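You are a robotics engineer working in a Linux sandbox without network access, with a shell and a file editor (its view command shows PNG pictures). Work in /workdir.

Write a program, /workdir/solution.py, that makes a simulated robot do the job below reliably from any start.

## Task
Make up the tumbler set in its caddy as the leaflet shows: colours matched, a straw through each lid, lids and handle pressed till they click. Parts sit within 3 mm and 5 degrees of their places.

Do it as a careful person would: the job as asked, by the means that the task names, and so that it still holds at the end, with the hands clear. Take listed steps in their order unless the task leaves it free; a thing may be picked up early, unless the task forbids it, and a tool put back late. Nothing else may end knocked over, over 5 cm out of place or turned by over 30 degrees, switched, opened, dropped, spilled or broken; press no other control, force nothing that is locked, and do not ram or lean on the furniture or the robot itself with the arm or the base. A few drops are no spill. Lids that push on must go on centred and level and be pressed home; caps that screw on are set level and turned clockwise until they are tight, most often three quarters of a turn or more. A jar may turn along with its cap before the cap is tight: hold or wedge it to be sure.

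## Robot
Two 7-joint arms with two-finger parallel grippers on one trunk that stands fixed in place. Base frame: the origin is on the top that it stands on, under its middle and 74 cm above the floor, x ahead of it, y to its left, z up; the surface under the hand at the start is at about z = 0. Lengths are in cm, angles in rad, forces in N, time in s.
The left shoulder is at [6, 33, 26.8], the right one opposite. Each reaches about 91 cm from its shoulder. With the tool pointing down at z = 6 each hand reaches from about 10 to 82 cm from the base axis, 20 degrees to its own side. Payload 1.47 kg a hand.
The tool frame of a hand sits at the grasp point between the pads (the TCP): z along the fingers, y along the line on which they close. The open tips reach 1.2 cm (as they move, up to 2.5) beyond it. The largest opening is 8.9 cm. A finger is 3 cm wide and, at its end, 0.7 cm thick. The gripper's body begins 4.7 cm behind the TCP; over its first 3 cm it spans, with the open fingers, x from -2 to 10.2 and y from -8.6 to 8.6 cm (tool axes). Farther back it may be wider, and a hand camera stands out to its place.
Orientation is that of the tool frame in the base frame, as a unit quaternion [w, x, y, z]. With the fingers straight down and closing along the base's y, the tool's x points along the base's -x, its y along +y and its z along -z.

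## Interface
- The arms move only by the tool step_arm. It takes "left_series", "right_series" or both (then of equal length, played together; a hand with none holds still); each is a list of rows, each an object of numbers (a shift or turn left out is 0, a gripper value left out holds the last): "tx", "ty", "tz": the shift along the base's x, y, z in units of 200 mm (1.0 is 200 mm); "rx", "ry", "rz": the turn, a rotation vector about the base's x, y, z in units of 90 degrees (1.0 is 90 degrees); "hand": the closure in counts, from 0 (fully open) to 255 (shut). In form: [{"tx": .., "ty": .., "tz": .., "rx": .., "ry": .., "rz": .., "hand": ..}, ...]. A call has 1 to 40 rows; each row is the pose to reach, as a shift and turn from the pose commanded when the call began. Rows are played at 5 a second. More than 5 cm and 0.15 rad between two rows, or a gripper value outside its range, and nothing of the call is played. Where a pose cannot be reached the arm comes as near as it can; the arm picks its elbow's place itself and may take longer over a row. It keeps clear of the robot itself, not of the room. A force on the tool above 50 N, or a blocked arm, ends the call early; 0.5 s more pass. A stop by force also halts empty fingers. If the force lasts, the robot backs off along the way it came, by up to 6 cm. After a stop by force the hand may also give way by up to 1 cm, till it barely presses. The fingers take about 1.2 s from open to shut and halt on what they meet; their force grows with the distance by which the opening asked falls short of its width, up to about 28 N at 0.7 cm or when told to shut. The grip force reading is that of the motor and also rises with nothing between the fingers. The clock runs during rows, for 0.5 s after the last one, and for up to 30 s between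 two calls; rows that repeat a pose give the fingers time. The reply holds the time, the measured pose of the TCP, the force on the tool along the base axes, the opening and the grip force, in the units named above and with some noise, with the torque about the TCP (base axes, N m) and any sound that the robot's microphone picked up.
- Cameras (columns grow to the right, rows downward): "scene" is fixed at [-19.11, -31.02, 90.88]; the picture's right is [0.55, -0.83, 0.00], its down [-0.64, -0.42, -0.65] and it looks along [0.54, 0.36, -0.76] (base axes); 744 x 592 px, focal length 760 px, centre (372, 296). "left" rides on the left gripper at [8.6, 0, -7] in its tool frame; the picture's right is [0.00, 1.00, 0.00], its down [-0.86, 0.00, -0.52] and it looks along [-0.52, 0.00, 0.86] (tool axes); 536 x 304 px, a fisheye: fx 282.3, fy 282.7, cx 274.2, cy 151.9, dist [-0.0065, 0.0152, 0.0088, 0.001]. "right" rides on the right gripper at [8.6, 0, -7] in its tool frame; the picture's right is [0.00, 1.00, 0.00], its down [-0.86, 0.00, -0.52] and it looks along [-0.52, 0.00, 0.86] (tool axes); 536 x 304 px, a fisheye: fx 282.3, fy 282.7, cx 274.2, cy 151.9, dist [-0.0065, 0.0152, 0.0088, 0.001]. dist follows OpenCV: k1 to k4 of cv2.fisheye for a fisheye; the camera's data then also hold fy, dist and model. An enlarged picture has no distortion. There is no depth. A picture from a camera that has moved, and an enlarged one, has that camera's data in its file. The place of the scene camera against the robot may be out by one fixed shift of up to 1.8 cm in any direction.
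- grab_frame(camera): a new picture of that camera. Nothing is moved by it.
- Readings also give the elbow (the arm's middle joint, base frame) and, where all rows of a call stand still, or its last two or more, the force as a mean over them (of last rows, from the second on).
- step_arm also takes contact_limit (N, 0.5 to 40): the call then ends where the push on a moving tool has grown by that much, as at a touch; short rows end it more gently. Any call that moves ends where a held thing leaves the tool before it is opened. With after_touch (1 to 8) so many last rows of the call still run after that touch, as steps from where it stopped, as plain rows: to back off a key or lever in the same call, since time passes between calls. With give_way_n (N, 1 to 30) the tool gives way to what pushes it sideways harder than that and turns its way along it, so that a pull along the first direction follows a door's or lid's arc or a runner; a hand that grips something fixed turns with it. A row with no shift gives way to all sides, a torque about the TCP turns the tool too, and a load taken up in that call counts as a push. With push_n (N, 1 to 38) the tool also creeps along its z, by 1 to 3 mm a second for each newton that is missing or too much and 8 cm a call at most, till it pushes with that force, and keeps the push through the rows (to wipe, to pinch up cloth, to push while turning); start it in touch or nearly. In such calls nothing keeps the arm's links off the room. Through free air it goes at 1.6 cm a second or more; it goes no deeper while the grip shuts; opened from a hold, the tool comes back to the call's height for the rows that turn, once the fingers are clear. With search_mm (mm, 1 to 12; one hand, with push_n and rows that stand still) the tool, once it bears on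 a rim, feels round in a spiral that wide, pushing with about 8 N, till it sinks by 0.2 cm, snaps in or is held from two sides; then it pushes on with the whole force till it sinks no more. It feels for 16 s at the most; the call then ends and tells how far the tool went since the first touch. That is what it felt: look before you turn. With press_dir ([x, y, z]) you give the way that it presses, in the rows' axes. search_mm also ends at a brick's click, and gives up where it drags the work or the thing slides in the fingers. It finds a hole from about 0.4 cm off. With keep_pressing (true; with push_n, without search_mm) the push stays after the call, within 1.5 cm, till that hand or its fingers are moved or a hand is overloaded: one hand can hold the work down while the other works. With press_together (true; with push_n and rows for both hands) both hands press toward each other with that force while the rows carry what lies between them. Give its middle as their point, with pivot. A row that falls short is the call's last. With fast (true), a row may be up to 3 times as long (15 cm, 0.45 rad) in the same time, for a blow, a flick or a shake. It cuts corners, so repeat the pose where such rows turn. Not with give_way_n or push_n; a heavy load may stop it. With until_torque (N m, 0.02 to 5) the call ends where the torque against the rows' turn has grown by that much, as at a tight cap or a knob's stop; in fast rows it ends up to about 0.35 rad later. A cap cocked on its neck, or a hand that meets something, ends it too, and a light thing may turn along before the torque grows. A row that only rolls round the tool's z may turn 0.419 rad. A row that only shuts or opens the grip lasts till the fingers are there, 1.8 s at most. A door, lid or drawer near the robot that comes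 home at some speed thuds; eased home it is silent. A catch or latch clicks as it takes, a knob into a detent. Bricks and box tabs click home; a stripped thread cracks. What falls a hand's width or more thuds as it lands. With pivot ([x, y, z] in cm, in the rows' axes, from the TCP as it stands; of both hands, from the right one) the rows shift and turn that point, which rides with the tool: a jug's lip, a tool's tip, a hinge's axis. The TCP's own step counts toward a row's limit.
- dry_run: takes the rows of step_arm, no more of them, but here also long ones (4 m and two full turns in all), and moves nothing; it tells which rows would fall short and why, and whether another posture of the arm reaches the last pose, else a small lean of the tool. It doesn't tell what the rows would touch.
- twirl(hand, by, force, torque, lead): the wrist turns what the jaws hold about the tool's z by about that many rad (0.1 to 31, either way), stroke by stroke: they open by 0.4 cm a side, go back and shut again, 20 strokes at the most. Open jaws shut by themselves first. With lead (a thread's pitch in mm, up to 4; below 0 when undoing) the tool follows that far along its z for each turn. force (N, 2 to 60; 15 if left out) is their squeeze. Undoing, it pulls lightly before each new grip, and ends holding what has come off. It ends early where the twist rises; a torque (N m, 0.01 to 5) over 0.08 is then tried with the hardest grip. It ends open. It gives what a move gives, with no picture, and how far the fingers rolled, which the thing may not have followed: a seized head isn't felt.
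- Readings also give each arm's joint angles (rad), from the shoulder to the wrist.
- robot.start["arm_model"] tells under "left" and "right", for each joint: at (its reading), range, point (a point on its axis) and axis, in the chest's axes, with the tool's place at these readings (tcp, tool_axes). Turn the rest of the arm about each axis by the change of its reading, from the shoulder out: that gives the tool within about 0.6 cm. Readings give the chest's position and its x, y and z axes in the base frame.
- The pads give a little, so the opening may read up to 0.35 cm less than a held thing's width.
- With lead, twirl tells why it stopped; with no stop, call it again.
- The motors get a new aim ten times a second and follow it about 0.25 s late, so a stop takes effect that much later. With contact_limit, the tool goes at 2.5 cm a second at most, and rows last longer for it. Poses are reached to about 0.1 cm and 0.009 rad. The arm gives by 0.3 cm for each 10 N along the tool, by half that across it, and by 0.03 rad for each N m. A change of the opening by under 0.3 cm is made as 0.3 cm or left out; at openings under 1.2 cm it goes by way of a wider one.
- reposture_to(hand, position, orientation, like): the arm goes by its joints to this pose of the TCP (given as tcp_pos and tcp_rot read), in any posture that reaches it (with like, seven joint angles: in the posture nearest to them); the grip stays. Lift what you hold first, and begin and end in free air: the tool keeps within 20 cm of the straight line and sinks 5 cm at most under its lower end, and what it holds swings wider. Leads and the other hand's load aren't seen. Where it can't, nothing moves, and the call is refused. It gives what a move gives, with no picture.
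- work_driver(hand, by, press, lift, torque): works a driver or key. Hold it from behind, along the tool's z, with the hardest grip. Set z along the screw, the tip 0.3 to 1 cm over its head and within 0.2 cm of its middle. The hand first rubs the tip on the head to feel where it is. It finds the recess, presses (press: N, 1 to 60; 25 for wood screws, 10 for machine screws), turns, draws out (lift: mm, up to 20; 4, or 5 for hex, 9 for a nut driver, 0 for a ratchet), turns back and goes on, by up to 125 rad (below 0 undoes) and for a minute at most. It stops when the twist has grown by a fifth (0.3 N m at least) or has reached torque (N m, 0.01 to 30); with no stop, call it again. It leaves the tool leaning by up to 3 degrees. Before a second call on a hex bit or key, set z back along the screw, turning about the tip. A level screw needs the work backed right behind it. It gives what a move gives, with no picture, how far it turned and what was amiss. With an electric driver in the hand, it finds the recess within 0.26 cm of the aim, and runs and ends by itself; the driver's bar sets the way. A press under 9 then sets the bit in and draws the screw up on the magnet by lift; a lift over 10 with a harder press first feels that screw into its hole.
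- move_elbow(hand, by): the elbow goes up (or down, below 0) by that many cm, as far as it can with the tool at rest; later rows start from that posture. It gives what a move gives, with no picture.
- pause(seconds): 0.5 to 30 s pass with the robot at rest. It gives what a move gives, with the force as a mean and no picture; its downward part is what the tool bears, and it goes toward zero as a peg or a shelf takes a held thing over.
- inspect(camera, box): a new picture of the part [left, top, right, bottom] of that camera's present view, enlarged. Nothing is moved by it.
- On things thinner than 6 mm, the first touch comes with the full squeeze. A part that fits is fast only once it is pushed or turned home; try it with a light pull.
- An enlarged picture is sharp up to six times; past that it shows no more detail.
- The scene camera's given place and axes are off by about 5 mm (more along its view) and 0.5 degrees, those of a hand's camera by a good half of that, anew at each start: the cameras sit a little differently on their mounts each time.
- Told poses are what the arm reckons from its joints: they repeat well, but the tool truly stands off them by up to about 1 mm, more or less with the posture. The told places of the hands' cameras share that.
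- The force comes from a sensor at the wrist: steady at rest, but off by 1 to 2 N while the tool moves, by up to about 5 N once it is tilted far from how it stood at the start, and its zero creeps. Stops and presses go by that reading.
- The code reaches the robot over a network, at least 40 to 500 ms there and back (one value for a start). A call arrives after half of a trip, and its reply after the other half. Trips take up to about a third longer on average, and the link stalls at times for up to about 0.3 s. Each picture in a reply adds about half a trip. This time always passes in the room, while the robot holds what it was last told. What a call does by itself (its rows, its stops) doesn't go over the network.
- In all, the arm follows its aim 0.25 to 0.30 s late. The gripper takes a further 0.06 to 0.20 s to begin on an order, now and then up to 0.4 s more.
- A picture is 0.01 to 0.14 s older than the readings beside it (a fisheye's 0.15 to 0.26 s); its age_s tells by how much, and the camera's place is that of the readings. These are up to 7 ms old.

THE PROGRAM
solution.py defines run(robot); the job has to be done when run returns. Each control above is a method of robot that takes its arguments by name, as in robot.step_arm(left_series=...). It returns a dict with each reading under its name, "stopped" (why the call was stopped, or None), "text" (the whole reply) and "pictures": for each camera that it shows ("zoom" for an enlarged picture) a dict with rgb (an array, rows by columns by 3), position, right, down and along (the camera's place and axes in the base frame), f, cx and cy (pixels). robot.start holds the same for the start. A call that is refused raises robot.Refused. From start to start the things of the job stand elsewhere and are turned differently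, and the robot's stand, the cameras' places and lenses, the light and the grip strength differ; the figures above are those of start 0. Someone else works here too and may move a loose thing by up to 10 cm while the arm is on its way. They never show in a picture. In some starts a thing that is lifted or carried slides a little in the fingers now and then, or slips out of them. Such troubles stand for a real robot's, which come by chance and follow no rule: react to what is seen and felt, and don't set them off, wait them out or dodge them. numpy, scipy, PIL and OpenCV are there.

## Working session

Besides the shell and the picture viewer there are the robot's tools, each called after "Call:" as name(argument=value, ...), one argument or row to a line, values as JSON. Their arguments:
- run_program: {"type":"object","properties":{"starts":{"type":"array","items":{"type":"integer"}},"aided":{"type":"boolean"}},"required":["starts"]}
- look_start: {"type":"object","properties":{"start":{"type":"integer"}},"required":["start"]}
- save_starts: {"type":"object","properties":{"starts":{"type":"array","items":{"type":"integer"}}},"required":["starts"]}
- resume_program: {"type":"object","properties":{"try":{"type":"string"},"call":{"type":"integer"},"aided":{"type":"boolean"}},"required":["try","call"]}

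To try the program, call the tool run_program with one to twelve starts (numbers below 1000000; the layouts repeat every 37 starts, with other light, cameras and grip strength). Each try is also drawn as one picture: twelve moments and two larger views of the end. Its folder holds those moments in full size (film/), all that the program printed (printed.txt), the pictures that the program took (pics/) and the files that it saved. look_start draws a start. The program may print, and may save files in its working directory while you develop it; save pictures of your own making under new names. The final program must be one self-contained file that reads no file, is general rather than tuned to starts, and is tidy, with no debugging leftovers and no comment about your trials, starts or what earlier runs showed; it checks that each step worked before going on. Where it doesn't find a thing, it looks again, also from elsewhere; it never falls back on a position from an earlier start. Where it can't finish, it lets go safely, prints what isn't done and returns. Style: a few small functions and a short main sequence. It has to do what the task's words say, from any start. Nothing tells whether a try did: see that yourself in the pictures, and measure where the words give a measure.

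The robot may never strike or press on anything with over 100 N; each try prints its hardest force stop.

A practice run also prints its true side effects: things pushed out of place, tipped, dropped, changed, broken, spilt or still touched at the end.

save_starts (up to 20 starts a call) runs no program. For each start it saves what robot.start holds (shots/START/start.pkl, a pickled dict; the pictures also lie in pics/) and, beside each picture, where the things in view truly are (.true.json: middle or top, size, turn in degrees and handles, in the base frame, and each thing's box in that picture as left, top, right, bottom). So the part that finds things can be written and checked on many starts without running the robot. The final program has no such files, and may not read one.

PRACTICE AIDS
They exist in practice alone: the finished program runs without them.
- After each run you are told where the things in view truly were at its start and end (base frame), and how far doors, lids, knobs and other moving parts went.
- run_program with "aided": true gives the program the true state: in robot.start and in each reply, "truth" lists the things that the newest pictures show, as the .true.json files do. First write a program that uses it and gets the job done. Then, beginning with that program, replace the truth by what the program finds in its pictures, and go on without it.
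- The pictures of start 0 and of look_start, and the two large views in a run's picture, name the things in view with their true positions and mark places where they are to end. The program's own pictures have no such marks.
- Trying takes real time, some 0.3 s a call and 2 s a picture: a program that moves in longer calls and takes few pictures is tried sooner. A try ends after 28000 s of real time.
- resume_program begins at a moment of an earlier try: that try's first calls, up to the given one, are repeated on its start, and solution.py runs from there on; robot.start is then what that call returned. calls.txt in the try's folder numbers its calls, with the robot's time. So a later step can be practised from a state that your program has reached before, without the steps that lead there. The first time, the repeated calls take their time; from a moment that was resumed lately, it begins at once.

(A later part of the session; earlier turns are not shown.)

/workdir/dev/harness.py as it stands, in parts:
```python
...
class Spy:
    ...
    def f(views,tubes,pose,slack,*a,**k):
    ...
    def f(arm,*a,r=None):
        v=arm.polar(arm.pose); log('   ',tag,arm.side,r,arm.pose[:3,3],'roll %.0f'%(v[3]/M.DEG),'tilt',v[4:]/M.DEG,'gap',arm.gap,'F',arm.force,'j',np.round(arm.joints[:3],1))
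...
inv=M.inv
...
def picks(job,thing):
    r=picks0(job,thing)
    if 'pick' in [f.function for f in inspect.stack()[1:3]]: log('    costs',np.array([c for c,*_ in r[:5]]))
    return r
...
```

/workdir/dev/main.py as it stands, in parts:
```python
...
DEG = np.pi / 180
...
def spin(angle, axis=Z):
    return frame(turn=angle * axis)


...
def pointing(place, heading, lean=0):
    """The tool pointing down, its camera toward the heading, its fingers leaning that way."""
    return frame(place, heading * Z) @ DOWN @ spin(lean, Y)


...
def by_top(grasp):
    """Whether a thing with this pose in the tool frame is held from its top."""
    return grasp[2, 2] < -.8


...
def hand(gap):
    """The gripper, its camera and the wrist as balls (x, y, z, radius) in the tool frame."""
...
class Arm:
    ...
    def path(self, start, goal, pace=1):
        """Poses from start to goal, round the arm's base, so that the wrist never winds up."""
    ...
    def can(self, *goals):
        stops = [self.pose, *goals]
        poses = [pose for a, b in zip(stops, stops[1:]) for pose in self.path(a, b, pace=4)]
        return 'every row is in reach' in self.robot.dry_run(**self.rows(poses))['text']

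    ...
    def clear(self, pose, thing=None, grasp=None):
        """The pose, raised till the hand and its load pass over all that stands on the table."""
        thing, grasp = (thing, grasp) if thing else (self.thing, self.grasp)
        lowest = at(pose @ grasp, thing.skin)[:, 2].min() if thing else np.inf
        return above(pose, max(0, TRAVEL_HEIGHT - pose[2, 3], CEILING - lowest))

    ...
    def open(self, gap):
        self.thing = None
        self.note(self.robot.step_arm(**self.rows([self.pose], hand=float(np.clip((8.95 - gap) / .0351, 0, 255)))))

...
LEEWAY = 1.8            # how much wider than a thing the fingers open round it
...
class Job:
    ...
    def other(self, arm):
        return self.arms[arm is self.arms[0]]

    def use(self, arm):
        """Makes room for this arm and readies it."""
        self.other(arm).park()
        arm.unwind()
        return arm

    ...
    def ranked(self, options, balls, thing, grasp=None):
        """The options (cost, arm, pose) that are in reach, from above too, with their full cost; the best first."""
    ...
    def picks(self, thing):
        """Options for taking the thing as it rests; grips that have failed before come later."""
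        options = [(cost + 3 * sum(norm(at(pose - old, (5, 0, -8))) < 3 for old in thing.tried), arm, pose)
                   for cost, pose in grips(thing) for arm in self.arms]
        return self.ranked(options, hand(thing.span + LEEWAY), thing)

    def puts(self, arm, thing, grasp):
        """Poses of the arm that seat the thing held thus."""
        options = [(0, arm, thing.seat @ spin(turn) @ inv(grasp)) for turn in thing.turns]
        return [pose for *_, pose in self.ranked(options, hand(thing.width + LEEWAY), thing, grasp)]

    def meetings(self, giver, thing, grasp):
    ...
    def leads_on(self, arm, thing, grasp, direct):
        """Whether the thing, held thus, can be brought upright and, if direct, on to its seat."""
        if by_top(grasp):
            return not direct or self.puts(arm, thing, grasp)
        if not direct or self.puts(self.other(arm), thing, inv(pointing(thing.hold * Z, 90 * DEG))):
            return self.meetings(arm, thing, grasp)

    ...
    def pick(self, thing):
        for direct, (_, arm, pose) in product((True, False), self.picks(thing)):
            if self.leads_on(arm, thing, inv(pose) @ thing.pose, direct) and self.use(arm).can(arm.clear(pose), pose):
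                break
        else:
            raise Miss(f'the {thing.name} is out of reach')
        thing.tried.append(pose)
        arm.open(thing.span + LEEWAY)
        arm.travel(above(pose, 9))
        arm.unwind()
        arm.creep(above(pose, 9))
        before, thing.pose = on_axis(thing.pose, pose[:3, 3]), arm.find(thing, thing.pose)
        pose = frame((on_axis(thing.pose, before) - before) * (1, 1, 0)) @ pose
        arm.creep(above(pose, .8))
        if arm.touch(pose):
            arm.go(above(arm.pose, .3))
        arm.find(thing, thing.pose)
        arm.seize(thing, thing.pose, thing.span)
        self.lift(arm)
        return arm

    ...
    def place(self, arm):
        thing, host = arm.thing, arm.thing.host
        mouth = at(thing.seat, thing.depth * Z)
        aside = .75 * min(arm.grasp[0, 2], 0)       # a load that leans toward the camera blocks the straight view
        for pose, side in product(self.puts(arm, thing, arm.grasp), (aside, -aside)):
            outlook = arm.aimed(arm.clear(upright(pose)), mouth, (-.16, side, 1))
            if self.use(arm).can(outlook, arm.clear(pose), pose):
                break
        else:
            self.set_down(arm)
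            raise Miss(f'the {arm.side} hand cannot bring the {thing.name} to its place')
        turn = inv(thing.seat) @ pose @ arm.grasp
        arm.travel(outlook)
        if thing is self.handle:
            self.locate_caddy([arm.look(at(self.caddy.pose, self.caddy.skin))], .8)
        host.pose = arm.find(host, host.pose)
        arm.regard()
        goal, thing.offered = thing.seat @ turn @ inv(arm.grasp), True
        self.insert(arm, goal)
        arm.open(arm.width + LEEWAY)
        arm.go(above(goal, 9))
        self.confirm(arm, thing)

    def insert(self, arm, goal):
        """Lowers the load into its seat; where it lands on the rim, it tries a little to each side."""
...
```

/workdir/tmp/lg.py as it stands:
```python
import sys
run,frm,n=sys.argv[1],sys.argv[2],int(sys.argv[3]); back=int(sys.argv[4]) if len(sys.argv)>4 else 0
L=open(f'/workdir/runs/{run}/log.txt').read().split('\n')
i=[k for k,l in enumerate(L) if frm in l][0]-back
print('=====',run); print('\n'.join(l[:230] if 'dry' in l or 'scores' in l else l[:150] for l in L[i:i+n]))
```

```bash
cd /workdir && sed -n 160,190p runs/039_start37/log.txt | cut -c1-200; ls runs/039_start37; grep -c "dry" runs/039_start*/log.txt; grep -l "other arm" runs/03*/log.txt
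```

```text
 333   763     click at [16.49  8.83 16.09] F [-3.   4.1 19.5]
 334   765 pick pink straw
 334   765     costs [0.15 0.26 0.39 0.44 0.53]
 343   788   fit#53 pick q0.74 d[-0.14 -0.05  0.  ] t[0. 0. 0.] -> [ 24.86 -17.05   0.6 ]
 345   794     touch right False [ 24.89 -17.05  17.1 ] roll 50 tilt [ 0.16 -0.32 -0.  ] gap 2.64 F [-0.1 -0.1  0.2] j [ 0.6 -0.8  0.1]
 346   794   fit#54 pick q0.71 d[ 0.01 -0.06  0.  ] t[0. 0. 0.] -> [ 24.86 -17.12   0.6 ]
 347   796     seize right None [ 24.88 -17.06  17.09] roll 50 tilt [ 0.16 -0.32  0.  ] gap 0.79 F [0.  0.2 0.2] j [ 0.6 -0.8  0.1]
 349   800 place right
 352   804   fit#55 place q0.97 d[0.11 0.05 0.  ] t[0. 0. 0.] -> [24.62 14.86 12.1 ]
 353   804   fit#56 regard q0.84 d[-0.09  0.11 -0.05] t[-0.1 -0.1 -0. ] -> [22.78 11.36 36.51]
 353   804     held pink straw truth-est [ 0.01 -0.11 -0.07] tilt 0 est 0.4
 355   809      foot [-0.07 -0.06 15.58]
 358   824     touch right True [24.65 14.99 17.7 ] roll -3 tilt [-0.18 -0.7  -0.  ] gap 0.79 F [-0.1 -0.3  0.7] j [0.6 0.2 0.6]
 358   824      foot [0.2  0.01 0.02]
 361   827   fit#57 confirm q0.51 d[-0.07 -0.01  0.  ] t[0. 0. 0.] -> [24.55 14.85  1.25]
 361   827 pick green straw
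 361   827     costs [0.   0.01 0.02 0.05 0.06]
 367   837   fit#58 pick q0.78 d[-0.21 -0.12  0.  ] t[0. 0. 0.] -> [ 26.79 -21.62   0.6 ]
 369   844     touch right False [ 26.83 -21.64  17.13] roll 2 tilt [0.31 0.27 0.  ] gap 2.57 F [-0.2 -0.1  0.2] j [ 0.3 -0.8  0.2]
 370   844   fit#59 pick q0.74 d[-0.06 -0.06  0.  ] t[0. 0. 0.] -> [ 26.72 -21.68   0.6 ]
 371   847     seize right None [ 26.83 -21.65  17.14] roll 2 tilt [0.28 0.16 0.  ] gap 0.79 F [-0.1 -0.3  0.2] j [ 0.3 -0.8  0.2]
 373   850 place right
 374   850 dry (r24 az29 z38 roll2 t0,0) (r50 az77 z38 roll50 t-0,0) (r53 az80 z38 roll47 t0,0) (r53 az80 z18 roll47 t0,0) right hand would fall short: row 7 (row 7: the arm would meet the other arm; 
 375   850 dry (r24 az29 z38 roll2 t0,0) (r50 az77 z38 roll50 t-0,-0) (r53 az80 z38 roll47 t0,0) (r53 az80 z18 roll47 t0,0) right hand would fall short: row 7 (row 7: the arm would meet the other arm;
 376   850 dry (r24 az29 z38 roll2 t0,0) (r49 az78 z38 roll34 t-0,0) (r53 az80 z38 roll32 t0,0) (r53 az80 z18 roll32 t0,0) right hand would fall short: row 7 (row 7: the arm would meet the other arm; 
 377   850 dry (r24 az29 z38 roll2 t0,0) (r49 az78 z38 roll34 t-0,-0) (r53 az80 z38 roll32 t0,0) (r53 az80 z18 roll32 t0,0) right hand would fall short: row 7 (row 7: the arm would meet the other arm;
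 378   850 dry (r24 az29 z38 roll2 t0,0) (r51 az76 z38 roll65 t-0,-0) (r53 az80 z38 roll62 t0,0) (r53 az80 z18 roll62 t0,0) right hand would fall short: row 6, 7 (row 6: the arm would meet the other a
 379   850 dry (r24 az29 z38 roll2 t0,0) (r51 az76 z38 roll65 t-0,0) (r53 az80 z38 roll62 t0,0) (r53 az80 z18 roll62 t0,0) right hand would fall short: row 6, 7 (row 6: the arm would meet the other ar
 380   850 dry (r24 az29 z38 roll2 t0,0) (r55 az83 z38 roll-136 t-0,-0) (r53 az80 z38 roll-133 t0,0) (r53 az80 z18 roll-133 t0,0) right hand would fall short: row 7 (row 7: the arm would meet the othe
 381   850 dry (r24 az29 z38 roll2 t0,0) (r56 az83 z38 roll-136 t-0,-0) (r53 az80 z38 roll-133 t0,0) (r53 az80 z18 roll-133 t0,0) right hand would fall short: row 7 (row 7: the arm would meet the othe
 382   850 dry (r24 az29 z38 roll2 t0,0) (r56 az82 z38 roll-150 t-0,0) (r53 az80 z38 roll-148 t0,0) (r53 az80 z18 roll-148 t0,0) right hand would fall short: row 7 (row 7: the arm would meet the other
calls.txt
film
film.png
fits.pkl
log.txt
pics
printed.txt
solution.py
survey1.pkl
survey2.pkl
survey3.pkl
survey4.pkl
truth1.pkl
truth2.pkl
truth3.pkl
truth4.pkl
runs/039_start37/log.txt:62
runs/039_start39/log.txt:14
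runs/039_start46/log.txt:0
runs/039_start49/log.txt:7
runs/039_start52/log.txt:0
runs/039_start56/log.txt:0
runs/039_start58/log.txt:2
runs/039_start59/log.txt:7
runs/039_start66/log.txt:0
runs/039_start67/log.txt:12
runs/039_start70/log.txt:3
runs/039_start73/log.txt:0
runs/032_start22/log.txt
runs/033_start33/log.txt
runs/036_start0/log.txt
runs/036_start14/log.txt
runs/036_start16/log.txt
runs/039_start37/log.txt
runs/039_start39/log.txt
```

```bash
cd /workdir && cp dev/main.py dev/main_039.py && python - <<'E'
p='dev/main.py'; s=open(p).read()
def rep(a,b):
    global s
    assert s.count(a)==1,(s.count(a),a); s=s.replace(a,b)
rep('''    def puts(self, arm, thing, grasp):
        """Poses of the arm that seat the thing held thus."""
        options = [(0, arm, thing.seat @ spin(turn) @ inv(grasp)) for turn in thing.turns]
        return [pose for *_, pose in self.ranked(options, hand(thing.width + LEEWAY), thing, grasp)]
''','''    def puts(self, arm, thing, grasp=None):
        """Options for seating the thing held thus, or else held straight from its top."""
        grasp = inv(pointing(thing.hold * Z, 90 * DEG)) if grasp is None else grasp
        options = [(0, arm, thing.seat @ spin(turn) @ inv(grasp)) for turn in thing.turns]
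        return self.ranked(options, hand(thing.width + LEEWAY), thing, grasp)

    def plans(self, thing):
        """Ways (arm, pose, grasp) to take the thing, with a leaning toward the arm that seats it with more ease."""
        efforts = {arm: min([99, *(cost for cost, *_ in self.puts(arm, thing))]) for arm in self.arms}
        found = []
        for cost, arm, pose in self.picks(thing):
            grasp = inv(pose) @ thing.pose
            effort = efforts[arm if by_top(grasp) else self.other(arm)]
            found.append((cost + min(effort - min(efforts.values()), 2), arm, pose, grasp))
        return [plan for _, *plan in sorted(found, key=lambda option: option[0])]
''')
rep('''        if not direct or self.puts(self.other(arm), thing, inv(pointing(thing.hold * Z, 90 * DEG))):
''','''        if not direct or self.puts(self.other(arm), thing):
''')
rep('''        for direct, (_, arm, pose) in product((True, False), self.picks(thing)):
            if self.leads_on(arm, thing, inv(pose) @ thing.pose, direct) and self.use(arm).can(arm.clear(pose), pose):
''','''        for direct, (arm, pose, grasp) in product((True, False), self.plans(thing)):
            if self.leads_on(arm, thing, grasp, direct) and self.use(arm).can(arm.clear(pose), pose):
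''')
rep('''        for pose, side in product(self.puts(arm, thing, arm.grasp), (aside, -aside)):
''','''        for (*_, pose), side in product(self.puts(arm, thing, arm.grasp), (aside, -aside)):
''')
open(p,'w').write(s)
p='dev/harness.py'; s=open(p).read()
rep("if 'pick' in [f.function for f in inspect.stack()[1:3]]","if 'plans' in [f.function for f in inspect.stack()[1:3]]")
open(p,'w').write(s)
E
python -c "import sys; sys.path.insert(0,'dev'); import main"; awk 'length>120' dev/main.py; cat solution.py; python -m pyflakes dev/main.py 2>&1 | head
```

```text
import sys
sys.path.insert(0,'/workdir/dev')
from harness import run
python3.13: No module named pyflakes
```

Call:
run_program(
  starts=[37,39,75,79,82,88,94,98],
  aided=true,
)

```text
start 37: the program ran to its end; ended at 985 s after 432 calls; force stops 0; side effects: none; picture: runs/040_start37/film.png
truly, at the start (base frame, cm): tumbler caddy middle [18.9, 14.2, 2.0], turned -85.0 degrees; straw tumbler middle [42.3, 51.8, 6.3], turned 105.0 degrees; steel straw middle [23.0, -12.5, 9.4], turned -67.0 degrees; straw tumbler middle [24.8, 39.6, 6.3], turned -164.0 degrees; steel straw middle [24.9, -17.1, 9.4], turned -67.0 degrees; straw tumbler middle [28.3, 30.7, 6.3], turned -179.0 degrees; steel straw middle [26.8, -21.8, 9.4], turned -67.0 degrees; straw lid middle [35.9, 2.7, 1.1], turned 173.0 degrees; straw lid middle [50.9, 39.4, 1.1], turned -123.0 degrees; straw lid middle [36.7, 21.3, 1.1], turned 57.0 degrees; caddy handle middle [39.2, -22.0, 0.8], turned -176.0 degrees; tumbler leaflet middle [61.4, 10.6, 13.3], turned -96.0 degrees; straw block middle [25.8, -19.4, 2.3], turned -67.0 degrees; tumbler box middle [60.9, 42.3, 9.5], turned -90.0 degrees; tumbler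 box middle [70.0, 42.3, 9.5], turned -93.0 degrees; tumbler box middle [60.9, 51.2, 9.5], turned -91.0 degrees
truly, at the end (base frame, cm): tumbler caddy middle [18.9, 14.4, 2.0], turned -84.0 degrees; straw tumbler middle [15.5, 19.0, 6.9], turned 5.0 degrees; steel straw middle [16.5, 9.1, 10.0], turned -25.0 degrees; straw tumbler middle [24.6, 14.9, 6.9], turned -174.0 degrees; steel straw middle [24.5, 15.0, 10.0], turned -87.0 degrees; straw tumbler middle [16.5, 9.1, 6.9], turned 56.0 degrees; steel straw middle [15.5, 19.0, 10.0], turned -145.0 degrees; straw lid middle [15.5, 19.0, 13.2], turned 148.0 degrees; straw lid middle [24.6, 14.9, 13.2], turned 63.0 degrees; straw lid middle [16.5, 9.1, 13.2], turned -27.0 degrees; caddy handle middle [18.9, 14.4, 12.2], turned 96.0 degrees
 116   265 STOP stopped in row 5 (left hand): the held thing left the
Trouble: the blue tumbler slipped out of the fingers
The set is made up.
real 885 s

start 39: the program ran to its end; ended at 913 s after 421 calls; force stops 0; side effects: none; picture: runs/040_start39/film.png
truly, at the start (base frame, cm): tumbler caddy middle [18.0, 3.0, 2.0], turned 87.0 degrees; straw tumbler middle [25.4, 27.9, 6.3], turned 45.0 degrees; steel straw middle [34.5, -18.1, 9.4], turned -95.0 degrees; straw tumbler middle [35.2, 31.8, 6.3], turned 115.0 degrees; steel straw middle [34.0, -23.1, 9.4], turned -95.0 degrees; straw tumbler middle [10.5, 23.1, 6.3], turned 72.0 degrees; steel straw middle [33.6, -28.1, 9.4], turned -95.0 degrees; straw lid middle [24.1, -32.6, 1.1], turned 83.0 degrees; straw lid middle [21.2, 39.1, 1.1], turned -70.0 degrees; straw lid middle [45.7, 5.9, 1.1], turned 103.0 degrees; caddy handle middle [37.5, -36.4, 0.8], turned -27.0 degrees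; tumbler leaflet middle [61.7, -11.4, 13.3], turned -89.0 degrees; tumbler box middle [60.9, 32.3, 9.5], turned -90.0 degrees; straw block middle [33.8, -25.6, 2.3], turned -95.0 degrees; tumbler box middle [70.0, 32.3, 9.5], turned -93.0 degrees; tumbler box middle [60.9, 41.2, 9.5], turned -91.0 degrees
truly, at the end (base frame, cm): tumbler caddy middle [18.0, 3.1, 2.0], turned 87.0 degrees; straw tumbler middle [20.6, -2.0, 6.9], turned -2.0 degrees; steel straw middle [20.7, -2.0, 10.0], turned -77.0 degrees; straw tumbler middle [12.2, 3.4, 6.9], turned 113.0 degrees; steel straw middle [12.2, 3.5, 10.0], turned -75.0 degrees; straw tumbler middle [21.1, 8.0, 6.9], turned 145.0 degrees; steel straw middle [21.2, 8.0, 10.0], turned -38.0 degrees; straw lid middle [20.6, -2.0, 13.2], turned 127.0 degrees; straw lid middle [12.2, 3.4, 13.2], turned -102.0 degrees; straw lid middle [21.1, 8.0, 13.2], turned 113.0 degrees; caddy handle middle [18.0, 3.1, 12.2], turned 87.0 degrees
Trouble: the pink lid is not where it should be
The set is made up.
real 831 s

start 75: the program ran to its end; ended at 1689 s after 691 calls; force stops 0; side effects: ts handle is still touched; picture: runs/040_start75/film.png
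truly, at the start (base frame, cm): tumbler caddy middle [34.5, 8.1, 2.0], turned -99.0 degrees; straw tumbler middle [32.8, 27.7, 6.3], turned -180.0 degrees; steel straw middle [26.2, -11.6, 9.4], turned -85.0 degrees; straw tumbler middle [42.4, 48.9, 6.3], turned 159.0 degrees; steel straw middle [26.7, -16.6, 9.4], turned -85.0 degrees; straw tumbler middle [42.3, 28.5, 6.3], turned 102.0 degrees; steel straw middle [27.1, -21.6, 9.4], turned -85.0 degrees; straw lid middle [42.2, -9.3, 1.1], turned -10.0 degrees; straw lid middle [21.2, 36.5, 1.1], turned 26.0 degrees; straw lid middle [15.0, 18.5, 1.1], turned 83.0 degrees; caddy handle middle [33.9, -26.3, 4.3], turned 149.0 degrees; tumbler leaflet middle [60.4, 10.8, 13.3], turned -85.0 degrees; straw block middle [26.9, -19.1, 2.3], turned -85.0 degrees; tumbler box middle [60.9, 42.3, 9.5], turned -90.0 degrees
truly, at the end (base frame, cm): tumbler caddy middle [34.5, 8.2, 2.0], turned -98.0 degrees; straw tumbler middle [32.3, 13.6, 6.9], turned 157.0 degrees; steel straw middle [30.8, 3.7, 10.0], turned -57.0 degrees; straw tumbler middle [40.2, 7.4, 6.9], turned 166.0 degrees; steel straw middle [40.2, 7.4, 10.0], turned -49.0 degrees; straw tumbler middle [30.9, 3.7, 6.9], turned 124.0 degrees; steel straw middle [32.2, 13.6, 10.0], turned -78.0 degrees; straw lid middle [32.3, 13.6, 13.2], turned -33.0 degrees; straw lid middle [40.2, 7.4, 13.2], turned -72.0 degrees; straw lid middle [30.9, 3.7, 13.2], turned 105.0 degrees; caddy handle middle [14.9, -5.1, 5.3], turned -110.0 degrees; straw block middle [26.9, -19.1, 2.3], turned -85.0 degrees
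Trouble: the left hand did not get through: stopped in row 2 (left han
Trouble: the left hand did not get through: stopped in row 2 (left han
Trouble: the left hand did not get through: stopped in row 2 (left han
Trouble: the left hand did not get through: stopped in row 2 (left han
Trouble: the left hand did not get through: stopped in row 2 (left han
Trouble: the left hand did not get through: stopped in row 2 (left han
Trouble: the left hand did not get through: stopped in row 2 (left han
Trouble: the left hand did not get through: stopped in row 2 (left han
Trouble: the fingers missed the handle
 685  1668 STOP stopped in row 4 (left hand): the held thing left the
Not done: handle
real 1559 s

start 79: the program ran to its end; ended at 860 s after 412 calls; force stops 0; side effects: none; picture: runs/040_start79/film.png
truly, at the start (base frame, cm): tumbler caddy middle [30.3, 11.0, 2.0], turned 76.0 degrees; straw tumbler middle [27.4, 39.9, 6.3], turned 115.0 degrees; steel straw middle [36.1, -11.4, 9.4], turned -96.0 degrees; straw tumbler middle [6.8, -17.4, 6.3], turned 173.0 degrees; steel straw middle [35.6, -16.3, 9.4], turned -96.0 degrees; straw tumbler middle [33.8, 31.4, 6.3], turned 164.0 degrees; steel straw middle [35.1, -21.3, 9.4], turned -96.0 degrees; straw lid middle [17.1, -42.5, 1.1], turned -89.0 degrees; straw lid middle [6.2, 17.9, 1.1], turned 171.0 degrees; straw lid middle [13.4, 7.2, 1.1], turned 167.0 degrees; caddy handle middle [22.9, -14.8, 0.8], turned -39.0 degrees; tumbler leaflet middle [56.7, -9.0, 13.3], turned -86.0 degrees; straw block middle [35.3, -18.8, 2.3], turned -96.0 degrees; tumbler box middle [55.9, 27.3, 9.5], turned -90.0 degrees; tumbler box middle [55.9, 36.2, 9.5], turned -91.0 degrees; tumbler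 box middle [65.0, 27.3, 9.5], turned -93.0 degrees
truly, at the end (base frame, cm): tumbler caddy middle [30.0, 11.1, 2.0], turned 75.0 degrees; straw tumbler middle [31.5, 5.6, 6.9], turned 56.0 degrees; steel straw middle [34.1, 15.2, 10.0], turned -67.0 degrees; straw tumbler middle [24.4, 12.6, 6.9], turned 115.0 degrees; steel straw middle [31.5, 5.6, 10.0], turned -113.0 degrees; straw tumbler middle [34.2, 15.2, 6.9], turned 120.0 degrees; steel straw middle [24.3, 12.7, 10.0], turned -80.0 degrees; straw lid middle [31.5, 5.6, 13.2], turned 19.0 degrees; straw lid middle [24.4, 12.6, 13.2], turned -142.0 degrees; straw lid middle [34.2, 15.2, 13.2], turned -148.0 degrees; caddy handle middle [30.0, 11.1, 12.2], turned 76.0 degrees
 178   378 STOP stopped in row 8 (right hand): the held thing left the
Trouble: the green lid slipped out of the fingers
The set is made up.
real 787 s

start 82: the program ran to its end; ended at 884 s after 398 calls; force stops 0; side effects: none; picture: runs/040_start82/film.png
truly, at the start (base frame, cm): tumbler caddy middle [31.7, 10.5, 2.0], turned -90.0 degrees; straw tumbler middle [42.8, 25.9, 6.3], turned 29.0 degrees; steel straw middle [37.0, -10.4, 9.4], turned -73.0 degrees; straw tumbler middle [31.0, 26.4, 6.3], turned -32.0 degrees; steel straw middle [38.5, -15.2, 9.4], turned -73.0 degrees; straw tumbler middle [26.4, 36.8, 6.3], turned -161.0 degrees; steel straw middle [40.0, -20.0, 9.4], turned -73.0 degrees; straw lid middle [14.7, -13.2, 1.1], turned -56.0 degrees; straw lid middle [13.4, 22.5, 1.1], turned 52.0 degrees; straw lid middle [15.8, 9.1, 1.1], turned -67.0 degrees; caddy handle middle [28.1, -10.2, 0.8], turned 1.0 degrees; straw block middle [39.3, -17.6, 2.3], turned -73.0 degrees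; tumbler leaflet middle [62.7, 7.8, 13.3], turned -85.0 degrees; tumbler box middle [60.9, 42.3, 9.5], turned -90.0 degrees
truly, at the end (base frame, cm): tumbler caddy middle [31.9, 10.9, 2.0], turned -89.0 degrees; straw tumbler middle [28.9, 15.9, 6.9], turned 60.0 degrees; steel straw middle [29.0, 15.9, 10.0], turned -73.0 degrees; straw tumbler middle [37.7, 11.1, 6.9], turned -44.0 degrees; steel straw middle [29.2, 5.8, 10.0], turned -48.0 degrees; straw tumbler middle [29.1, 5.8, 6.9], turned 153.0 degrees; steel straw middle [37.8, 11.1, 10.0], turned -89.0 degrees; straw lid middle [28.9, 15.9, 13.2], turned -131.0 degrees; straw lid middle [37.7, 11.1, 13.2], turned 70.0 degrees; straw lid middle [29.1, 5.8, 13.2], turned -53.0 degrees; caddy handle middle [31.9, 10.9, 12.2], turned 91.0 degrees
Trouble: the pink tumbler did not go into its place
The set is made up.
real 817 s

start 88: the program ran to its end; ended at 812 s after 357 calls; force stops 0; side effects: none; picture: runs/040_start88/film.png
truly, at the start (base frame, cm): tumbler caddy middle [20.0, 5.0, 2.0], turned 88.0 degrees; straw tumbler middle [35.4, 14.5, 6.3], turned 34.0 degrees; steel straw middle [25.2, -11.5, 9.4], turned -87.0 degrees; straw tumbler middle [32.7, 35.6, 6.3], turned -157.0 degrees; steel straw middle [25.4, -16.5, 9.4], turned -87.0 degrees; straw tumbler middle [39.8, 53.4, 6.3], turned 65.0 degrees; steel straw middle [25.7, -21.5, 9.4], turned -87.0 degrees; straw lid middle [43.0, -9.1, 1.1], turned 70.0 degrees; straw lid middle [22.2, 36.9, 1.1], turned 156.0 degrees; straw lid middle [21.5, 25.9, 1.1], turned -97.0 degrees; caddy handle middle [42.9, -29.2, 0.8], turned 114.0 degrees; straw block middle [25.6, -19.0, 2.3], turned -87.0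 degrees; tumbler leaflet middle [60.7, 8.9, 13.3], turned -87.0 degrees
truly, at the end (base frame, cm): tumbler caddy middle [19.9, 5.0, 2.0], turned 88.0 degrees; straw tumbler middle [22.7, 0.0, 6.9], turned 19.0 degrees; steel straw middle [22.7, 0.0, 10.0], turned -103.0 degrees; straw tumbler middle [14.2, 5.2, 6.9], turned 142.0 degrees; steel straw middle [14.3, 5.2, 10.0], turned -74.0 degrees; straw tumbler middle [23.0, 9.9, 6.9], turned 3.0 degrees; steel straw middle [23.1, 9.9, 10.0], turned -43.0 degrees; straw lid middle [22.7, 0.0, 13.2], turned 39.0 degrees; straw lid middle [14.2, 5.2, 13.2], turned 48.0 degrees; straw lid middle [23.0, 9.9, 13.2], turned -130.0 degrees; caddy handle middle [19.9, 5.0, 12.2], turned 88.0 degrees
The set is made up.
real 736 s

start 94: the program ran to its end; ended at 694 s after 371 calls; force stops 0; side effects: none; picture: runs/040_start94/film.png
truly, at the start (base frame, cm): tumbler caddy middle [34.9, 7.2, 2.0], turned -93.0 degrees; straw tumbler middle [17.7, 22.9, 6.3], turned -42.0 degrees; steel straw middle [29.9, -12.8, 9.4], turned -84.0 degrees; straw tumbler middle [47.8, 22.3, 6.3], turned -174.0 degrees; steel straw middle [30.4, -17.7, 9.4], turned -84.0 degrees; straw tumbler middle [36.4, 38.2, 6.3], turned 101.0 degrees; steel straw middle [31.0, -22.7, 9.4], turned -84.0 degrees; straw lid middle [19.4, -13.6, 1.1], turned -112.0 degrees; straw lid middle [27.6, 51.6, 1.1], turned 161.0 degrees; straw lid middle [27.3, 41.7, 1.1], turned 55.0 degrees; caddy handle middle [42.1, -7.6, 1.0], turned -168.0 degrees; straw block middle [30.7, -20.2, 2.3], turned -84.0 degrees; tumbler leaflet middle [63.2, 3.8, 13.3], turned -93.0 degrees; tumbler box middle [60.9, 42.3, 9.5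], turned -90.0 degrees
truly, at the end (base frame, cm): tumbler caddy middle [34.8, 7.4, 2.0], turned -94.0 degrees; straw tumbler middle [32.3, 12.7, 6.9], turned -61.0 degrees; steel straw middle [32.2, 12.7, 10.0], turned -70.0 degrees; straw tumbler middle [40.6, 7.1, 6.9], turned 168.0 degrees; steel straw middle [31.6, 2.7, 10.0], turned -70.0 degrees; straw tumbler middle [31.5, 2.7, 6.9], turned 51.0 degrees; steel straw middle [40.6, 7.1, 10.0], turned -86.0 degrees; straw lid middle [32.3, 12.7, 13.2], turned 169.0 degrees; straw lid middle [40.6, 7.1, 13.2], turned 99.0 degrees; straw lid middle [31.5, 2.7, 13.2], turned -40.0 degrees; caddy handle middle [34.8, 7.4, 12.2], turned 87.0 degrees
The set is made up.
real 646 s

start 98: the program ran to its end; ended at 674 s after 365 calls; force stops 0; side effects: none; picture: runs/040_start98/film.png
truly, at the start (base frame, cm): tumbler caddy middle [28.7, 2.2, 2.0], turned 117.0 degrees; straw tumbler middle [46.1, 30.0, 6.3], turned 92.0 degrees; steel straw middle [37.0, -17.2, 9.4], turned -91.0 degrees; straw tumbler middle [46.6, 18.8, 6.3], turned -101.0 degrees; steel straw middle [36.9, -22.2, 9.4], turned -91.0 degrees; straw tumbler middle [42.7, 44.5, 6.3], turned 88.0 degrees; steel straw middle [36.9, -27.2, 9.4], turned -91.0 degrees; straw lid middle [18.1, -17.0, 1.1], turned 88.0 degrees; straw lid middle [37.1, 33.7, 1.1], turned -76.0 degrees; straw lid middle [18.9, 22.2, 1.1], turned -132.0 degrees; caddy handle middle [25.2, -34.0, 0.8], turned -33.0 degrees; tumbler leaflet middle [61.6, 8.2, 13.3], turned -89.0 degrees; straw block middle [36.9, -24.7, 2.3], turned -91.0 degrees; tumbler box middle [60.9, 37.3, 9.5], turned -90.0 degrees
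truly, at the end (base frame, cm): tumbler caddy middle [29.3, 2.3, 2.0], turned 117.0 degrees; straw tumbler middle [34.2, -0.9, 6.9], turned -167.0 degrees; steel straw middle [34.2, -1.0, 10.0], turned -65.0 degrees; straw tumbler middle [24.2, -0.4, 6.9], turned -14.0 degrees; steel straw middle [24.2, -0.3, 10.0], turned -125.0 degrees; straw tumbler middle [29.6, 8.1, 6.9], turned -50.0 degrees; steel straw middle [29.7, 8.0, 10.0], turned -65.0 degrees; straw lid middle [34.2, -0.9, 13.2], turned 102.0 degrees; straw lid middle [24.2, -0.4, 13.2], turned -152.0 degrees; straw lid middle [29.6, 8.1, 13.2], turned -121.0 degrees; caddy handle middle [29.3, 2.3, 12.2], turned 118.0 degrees
The set is made up.
real 650 s
```

```bash
cd /workdir && python tmp/lg.py 040_start75 'pick handle' 130 1 | cut -c1-200; grep -n fallen runs/040_start75/log.txt | head -3
```

```text
===== 040_start75
 310   674   fit#57 confirm q0.63 d[ 0.08 -0.06  0.  ] t[0. 0. 0.] -> [30.75  3.68  1.25]
 310   674 pick handle
 310   674     costs [0.2  0.5  0.95 1.19 1.22]
 318   696   fit#58 pick q0.40 d[ 0.13 -0.18  0.11] t[-0.5  0.   0.1] -> [ 44.32 -23.49   0.29]
 320   702     touch right False [ 35.95 -25.57   4.47] roll -1 tilt [-0.  0. -0.] gap 3.36 F [-0.2  0.6 -0.1] j [ 0.4 -0.1 -0.1]
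 321   702   fit#59 pick q0.96 d[ 0.06  0.02 -0.  ] t[-0.2  0.  -0. ] -> [ 44.3  -23.51   0.23]
 322   705     seize right None [ 35.97 -25.57   4.49] roll -1 tilt [-0.01 -0.11  0.  ] gap 1.57 F [ 0.1  0.4 -0.4] j [ 0.4 -0.1 -0.1]
 324   708 hand_over right
 330   722   fit#60 hand_over q0.40 d[-0.1  -0.09 -0.24] t[1.  0.2 3.4] -> [33.83 -9.1  28.93]
Trouble: the left hand did not get through: stopped in row 2 (left hand): the force on the tool changed by as much as was asked; the commanded pose no
 334   730 survey
 362   797   fit#61 locate_caddy q0.23 d[-0.04  0.26  0.  ] t[0.  0.  0.9] -> [34.5   8.26  0.  ]
 362   797     fallen [('andle', [26.0, -40.2, 39.6], 154.0, 72), ('andle', [27.8, -18.2, 41.4], -63.0, 72), ('andle', [24.2, -12.0, 41.7], -27.0, 72)
 362   797     scores dark120:1.28
 362   797     hh:None
 362   797 hand_over right
 368   821   fit#62 hand_over q0.46 d[-0.03  0.16 -0.07] t[0.2 0.1 1.2] -> [33.61 -9.21 29.06]
Trouble: the left hand did not get through: stopped in row 2 (left hand): the force on the tool changed by as much as was asked; the commanded pose no
 372   830 survey
 400   896   fit#63 locate_caddy q0.24 d[-0.06  0.27  0.  ] t[0.  0.  0.8] -> [34.48  8.27  0.  ]
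 400   896     fallen [('andle', [25.9, -40.2, 39.7], 153.0, 72), ('andle', [26.7, -19.6, 39.8], -63.0, 72), ('andle', [23.1, -14.0, 39.8], -26.0, 72)
 400   896     scores dark120:1.28
 400   896     hh:None
 400   896 hand_over right
 406   920   fit#64 hand_over q0.48 d[-0.06  0.07 -0.04] t[0.2 0.2 1.8] -> [33.67 -9.25 29.  ]
Trouble: the left hand did not get through: stopped in row 2 (left hand): the force on the tool changed by as much as was asked; the commanded pose no
 410   929 survey
 439   997   fit#65 locate_caddy q0.23 d[-0.05  0.28  0.  ] t[0.  0.  0.8] -> [34.5   8.29  0.  ]
 439   997     fallen [('andle', [26.0, -40.3, 39.6], 153.0, 72), ('andle', [27.5, -16.5, 39.8], -63.0, 72), ('andle', [23.2, -10.0, 39.7], -26.0, 72)
 439   997     scores dark120:1.28
 439   997     hh:None
 439   997 hand_over right
 445  1021   fit#66 hand_over q0.46 d[-0.01  0.11 -0.03] t[-0.   0.3  0.2] -> [33.67 -9.25 29.06]
Trouble: the left hand did not get through: stopped in row 2 (left hand): the force on the tool changed by as much as was asked; the commanded pose no
 449  1030 set_down right
 454  1055     touch right True [20.03 -4.95  4.44] roll -63 tilt [ 0.34 -0.11  0.  ] gap 1.57 F [ 0.  -0.1  0.7] j [ 1.5 -0.1 -0.4]
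 455  1056 survey
 483  1126 reposture right [0.665, 0.007, -0.183, 1.225, -0.007, 1.906, -1.091]
 487  1134   fit#67 locate_caddy q0.23 d[-0.06  0.28  0.  ] t[0.  0.  0.9] -> [34.49  8.29  0.  ]
 487  1134     fallen [('andle', [17.9, -4.7, 1.7], 179.0, 85)]
 487  1134   fit#68 seek q0.20 d[-0.35  0.16  0.07] t[0.4 3.2 0.1] -> [25.99 -4.66  1.15]
 487  1134   fit#69 seek q0.23 d[0.23 0.62 0.14] t[ 3.2 -5.  -0. ] -> [29.39 -4.63  0.57]
 487  1134   fit#70 seek q0.17 d[-0.1   0.09 -0.2 ] t[ 0.3 -2.1  0.1] -> [54.42 -5.72  0.87]
 487  1134     scores dark120:1.30 dark600:0.65 dark600:0.64 dark600:0.48
 487  1134     hh:(29.4,-4.6 ax[-1.    0.    0.09])
 487  1134 pick handle
 487  1134     costs [0.28 0.32 0.51 0.55 0.71]
 492  1161   fit#71 pick q0.39 d[ 0.16  0.01 -0.06] t[0.2 0.2 0.2] -> [29.43 -4.63  0.4 ]
 494  1168     touch right False [17.85 -4.57  2.75] roll -68 tilt [-0.    0.11 -0.  ] gap 3.33 F [-0.2  0.2  0.1] j [ 0.6 -0.1  0.6]
 495  1168   fit#72 pick q0.86 d[ 0.03  0.03 -0.  ] t[ 0.1 -0.  -0. ] -> [29.43 -4.66  0.38]
 496  1170     seize right None [17.86 -4.56  2.72] roll -68 tilt [-0.    0.11 -0.  ] gap 1.57 F [-0.2  0.3 -0.1] j [ 0.6 -0.1  0.6]
 498  1174 hand_over right
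 504  1187   fit#73 hand_over q0.54 d[-0.36  0.17  0.09] t[-0.3 -0.   3.2] -> [ 33.75 -11.29  29.78]
Trouble: the left hand did not get through: stopped in row 2 (left hand): the force on the tool changed by as much as was asked; the commanded pose no
 508  1195 survey
 536  1261   fit#74 locate_caddy q0.22 d[-0.06  0.27  0.  ] t[0.  0.  0.9] -> [34.49  8.28  0.  ]
 536  1261     fallen [('andle', [28.1, -40.1, 38.8], -149.0, 86), ('andle', [26.1, -17.0, 40.6], -8.0, 85), ('andle', [21.9, -12.0, 41.1], 31.0, 85),
 536  1261     scores dark120:1.28
 536  1261     hh:None
 536  1261 hand_over right
 542  1285   fit#75 hand_over q0.51 d[-0.02 -0.1   0.01] t[ 0.  -0.1  2. ] -> [ 33.7  -11.32  29.68]
Trouble: the left hand did not get through: stopped in row 2 (left hand): the force on the tool changed by as much as was asked; the commanded pose no
 546  1294 survey
 572  1358 reposture right [1.936, -0.003, -1.511, 1.3, -0.007, 1.843, -1.147]
 576  1366   fit#76 locate_caddy q0.23 d[-0.04  0.26  0.  ] t[0.  0.  0.8] -> [34.5   8.26  0.  ]
 576  1366     fallen [('andle', [28.1, -40.2, 38.9], -148.0, 86), ('andle', [24.9, -18.3, 39.0], -5.0, 85), ('andle', [21.0, -14.1, 39.0], 37.0, 86),
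 576  1366     scores dark120:1.27
 576  1366     hh:None
 576  1366 hand_over right
 582  1388   fit#77 hand_over q0.56 d[ 0.01  0.03 -0.04] t[ 0.2 -0.1  2.5] -> [ 33.6  -11.37  29.62]
Trouble: the left hand did not get through: stopped in row 2 (left hand): the force on the tool changed by as much as was asked; the commanded pose no
 586  1396 survey
 615  1465   fit#78 locate_caddy q0.23 d[ 0.04 -0.23  0.  ] t[0.  0.  0.8] -> [34.5   8.27  0.  ]
 615  1465     fallen [('andle', [28.1, -40.2, 38.8], -146.0, 85), ('andle', [25.7, -15.2, 39.0], 0.0, 85), ('andle', [21.0, -10.1, 39.1], 39.0, 86), 
 615  1465     scores dark120:1.28
 615  1465     hh:None
 615  1465 hand_over right
 621  1489   fit#79 hand_over q0.59 d[-0.    0.07 -0.35] t[1.4 0.  2. ] -> [ 33.65 -11.56  29.41]
Trouble: the left hand did not get through: stopped in row 2 (left hand): the force on the tool changed by as much as was asked; the commanded pose no
 625  1497 set_down right
 631  1525     touch right True [15.01 -4.99  2.71] roll -27 tilt [0.04 0.11 0.  ] gap 1.57 F [ 0.3 -0.1  3.5] j [ 2.1 -0.2 -0.9]
 632  1527 survey
 660  1597 reposture right [0.614, 0.0, -0.131, 1.239, -0.003, 1.901, -1.086]
 664  1605   fit#80 locate_caddy q0.23 d[-0.05  0.27  0.  ] t[0.  0.  0.9] -> [34.49  8.27  0.  ]
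 664  1605     fallen [('andle', [15.1, -5.1, 1.7], -134.0, 85)]
 664  1605   fit#81 seek q0.26 d[0.73 0.82 0.23] t[ 5.1 -1.2 -0.1] -> [  7.43 -12.89   3.17]
 664  1605   fit#82 seek q0.19 d[-0.13 -1.02 -0.31] t[-5.3 -0.4  0.3] -> [26.6   6.49  0.93]
 664  1605   fit#83 seek q0.07 d[-0.24  0.29 -0.18] t[0.3 1.4 0.2] -> [27.34  9.47  1.04]
 664  1605     scores dark120:1.31 dark600:0.67 dark600:0.51 dark600:0.48
 664  1605     hh:(7.4,-12.9 ax[ 0.69  0.71 -0.14])
 664  1605 pick handle
 664  1605     costs [0.04 0.21 0.24 0.25 0.39]
 669  1635   fit#84 pick q0.45 d[-0.05  0.03 -0.18] t[ 0.2  0.2 -0. ] -> [  7.29 -12.99   3.24]
 671  1641     touch right False [15.48 -4.69  2.75] roll -26 tilt [ 0.26  0.02 -0.  ] gap 3.33 F [-0.2  0.6  0.1] j [ 0.8 -0.1  0.5]
 672  1641   fit#85 pick q0.50 d[0.07 0.03 0.07] t[-0.   0.1  0. ] -> [  7.31 -12.93   3.16]
 673  1644     seize right None [15.48 -4.71  2.74] roll -26 tilt [ 0.26  0.02 -0.  ] gap 1.57 F [0.3 0.6 0. ] j [ 0.8 -0.1  0.5]
 675  1647 hand_over right
 681  1659   fit#86 hand_over q0.41 d[0.06 0.2  0.11] t[-0.  -1.  -0.3] -> [ 33.62 -11.79  30.4 ]
Trouble: the fingers missed the handle
 685  1668 STOP stopped in row 4 (left hand): the held thing left the tool; the commanded pose is now the measured one
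 685  1668 set_down right
Not done: handle

9:  54   121     fallen [('andle', [33.9, -26.3, 4.3], 149.0, 72)]
175: 362   797     fallen [('andle', [26.0, -40.2, 39.6], 154.0, 72), ('andle', [27.8, -18.2, 41.4], -63.0, 72), ('andle', [24.2, -12.0, 41.7], -27.0, 72), ('andle', [22.0, -0.2, 41.8], -117.0, 72), ('andle', [19.9, -10.1, 41.8], 153.0, 72), ('andle', [46.9, -15.4, 41.8], -117.0, 72), ('andle', [40.9, -22.2, 41.8], 153.0, 72), ('andle', [34.9, -48.0, 41.8], 63.0, 72)]
183: 400   896     fallen [('andle', [25.9, -40.2, 39.7], 153.0, 72), ('andle', [26.7, -19.6, 39.8], -63.0, 72), ('andle', [23.1, -14.0, 39.8], -26.0, 72), ('andle', [21.0, -2.2, 39.8], -117.0, 72), ('andle', [18.8, -12.1, 39.8], 154.0, 72), ('andle', [45.9, -17.4, 39.8], -116.0, 72), ('andle', [39.9, -24.1, 39.8], 153.0, 72), ('andle', [33.9, -50.0, 39.8], 63.0, 72)]
```

View /workdir/runs/040_start75/film.png

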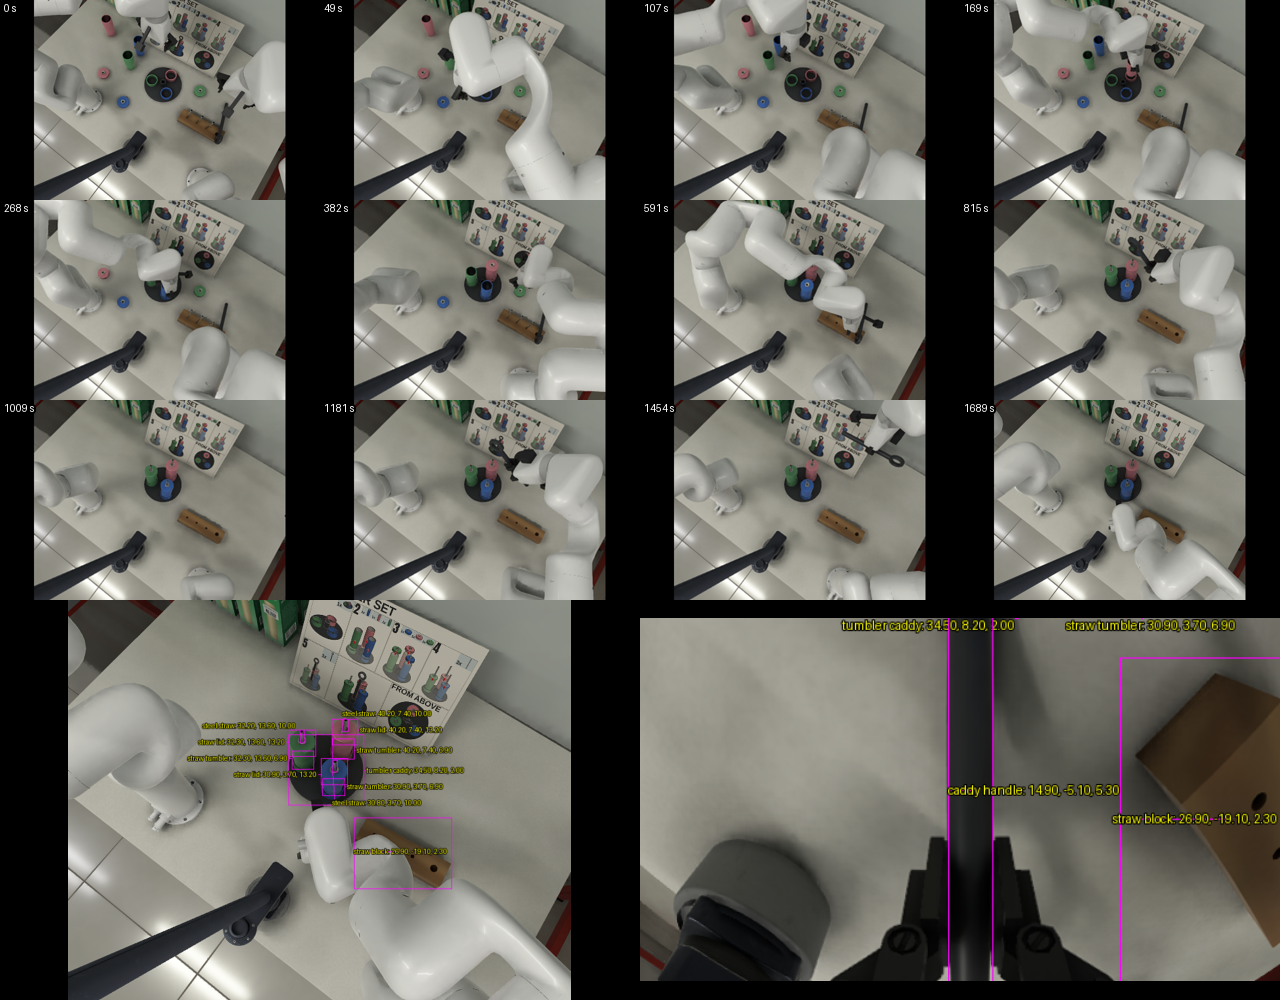

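```bash
cd /workdir && cat tmp/d26.py; python tmp/d26.py 040_start75:58,60,71,73,84,86
```

```text
import sys; sys.path.insert(0,'/workdir/tmp')
from over import *
ims=[]
for a in sys.argv[1:]:
    run,ns=a.split(':'); ns=[int(n) for n in ns.split(',')]
    ims+=[im for f in pickle.load(open(f'/workdir/runs/{run}/fits.pkl','rb')) if f['n'] in ns for im in draw(f,size=380)]
sheet(ims,4)
```

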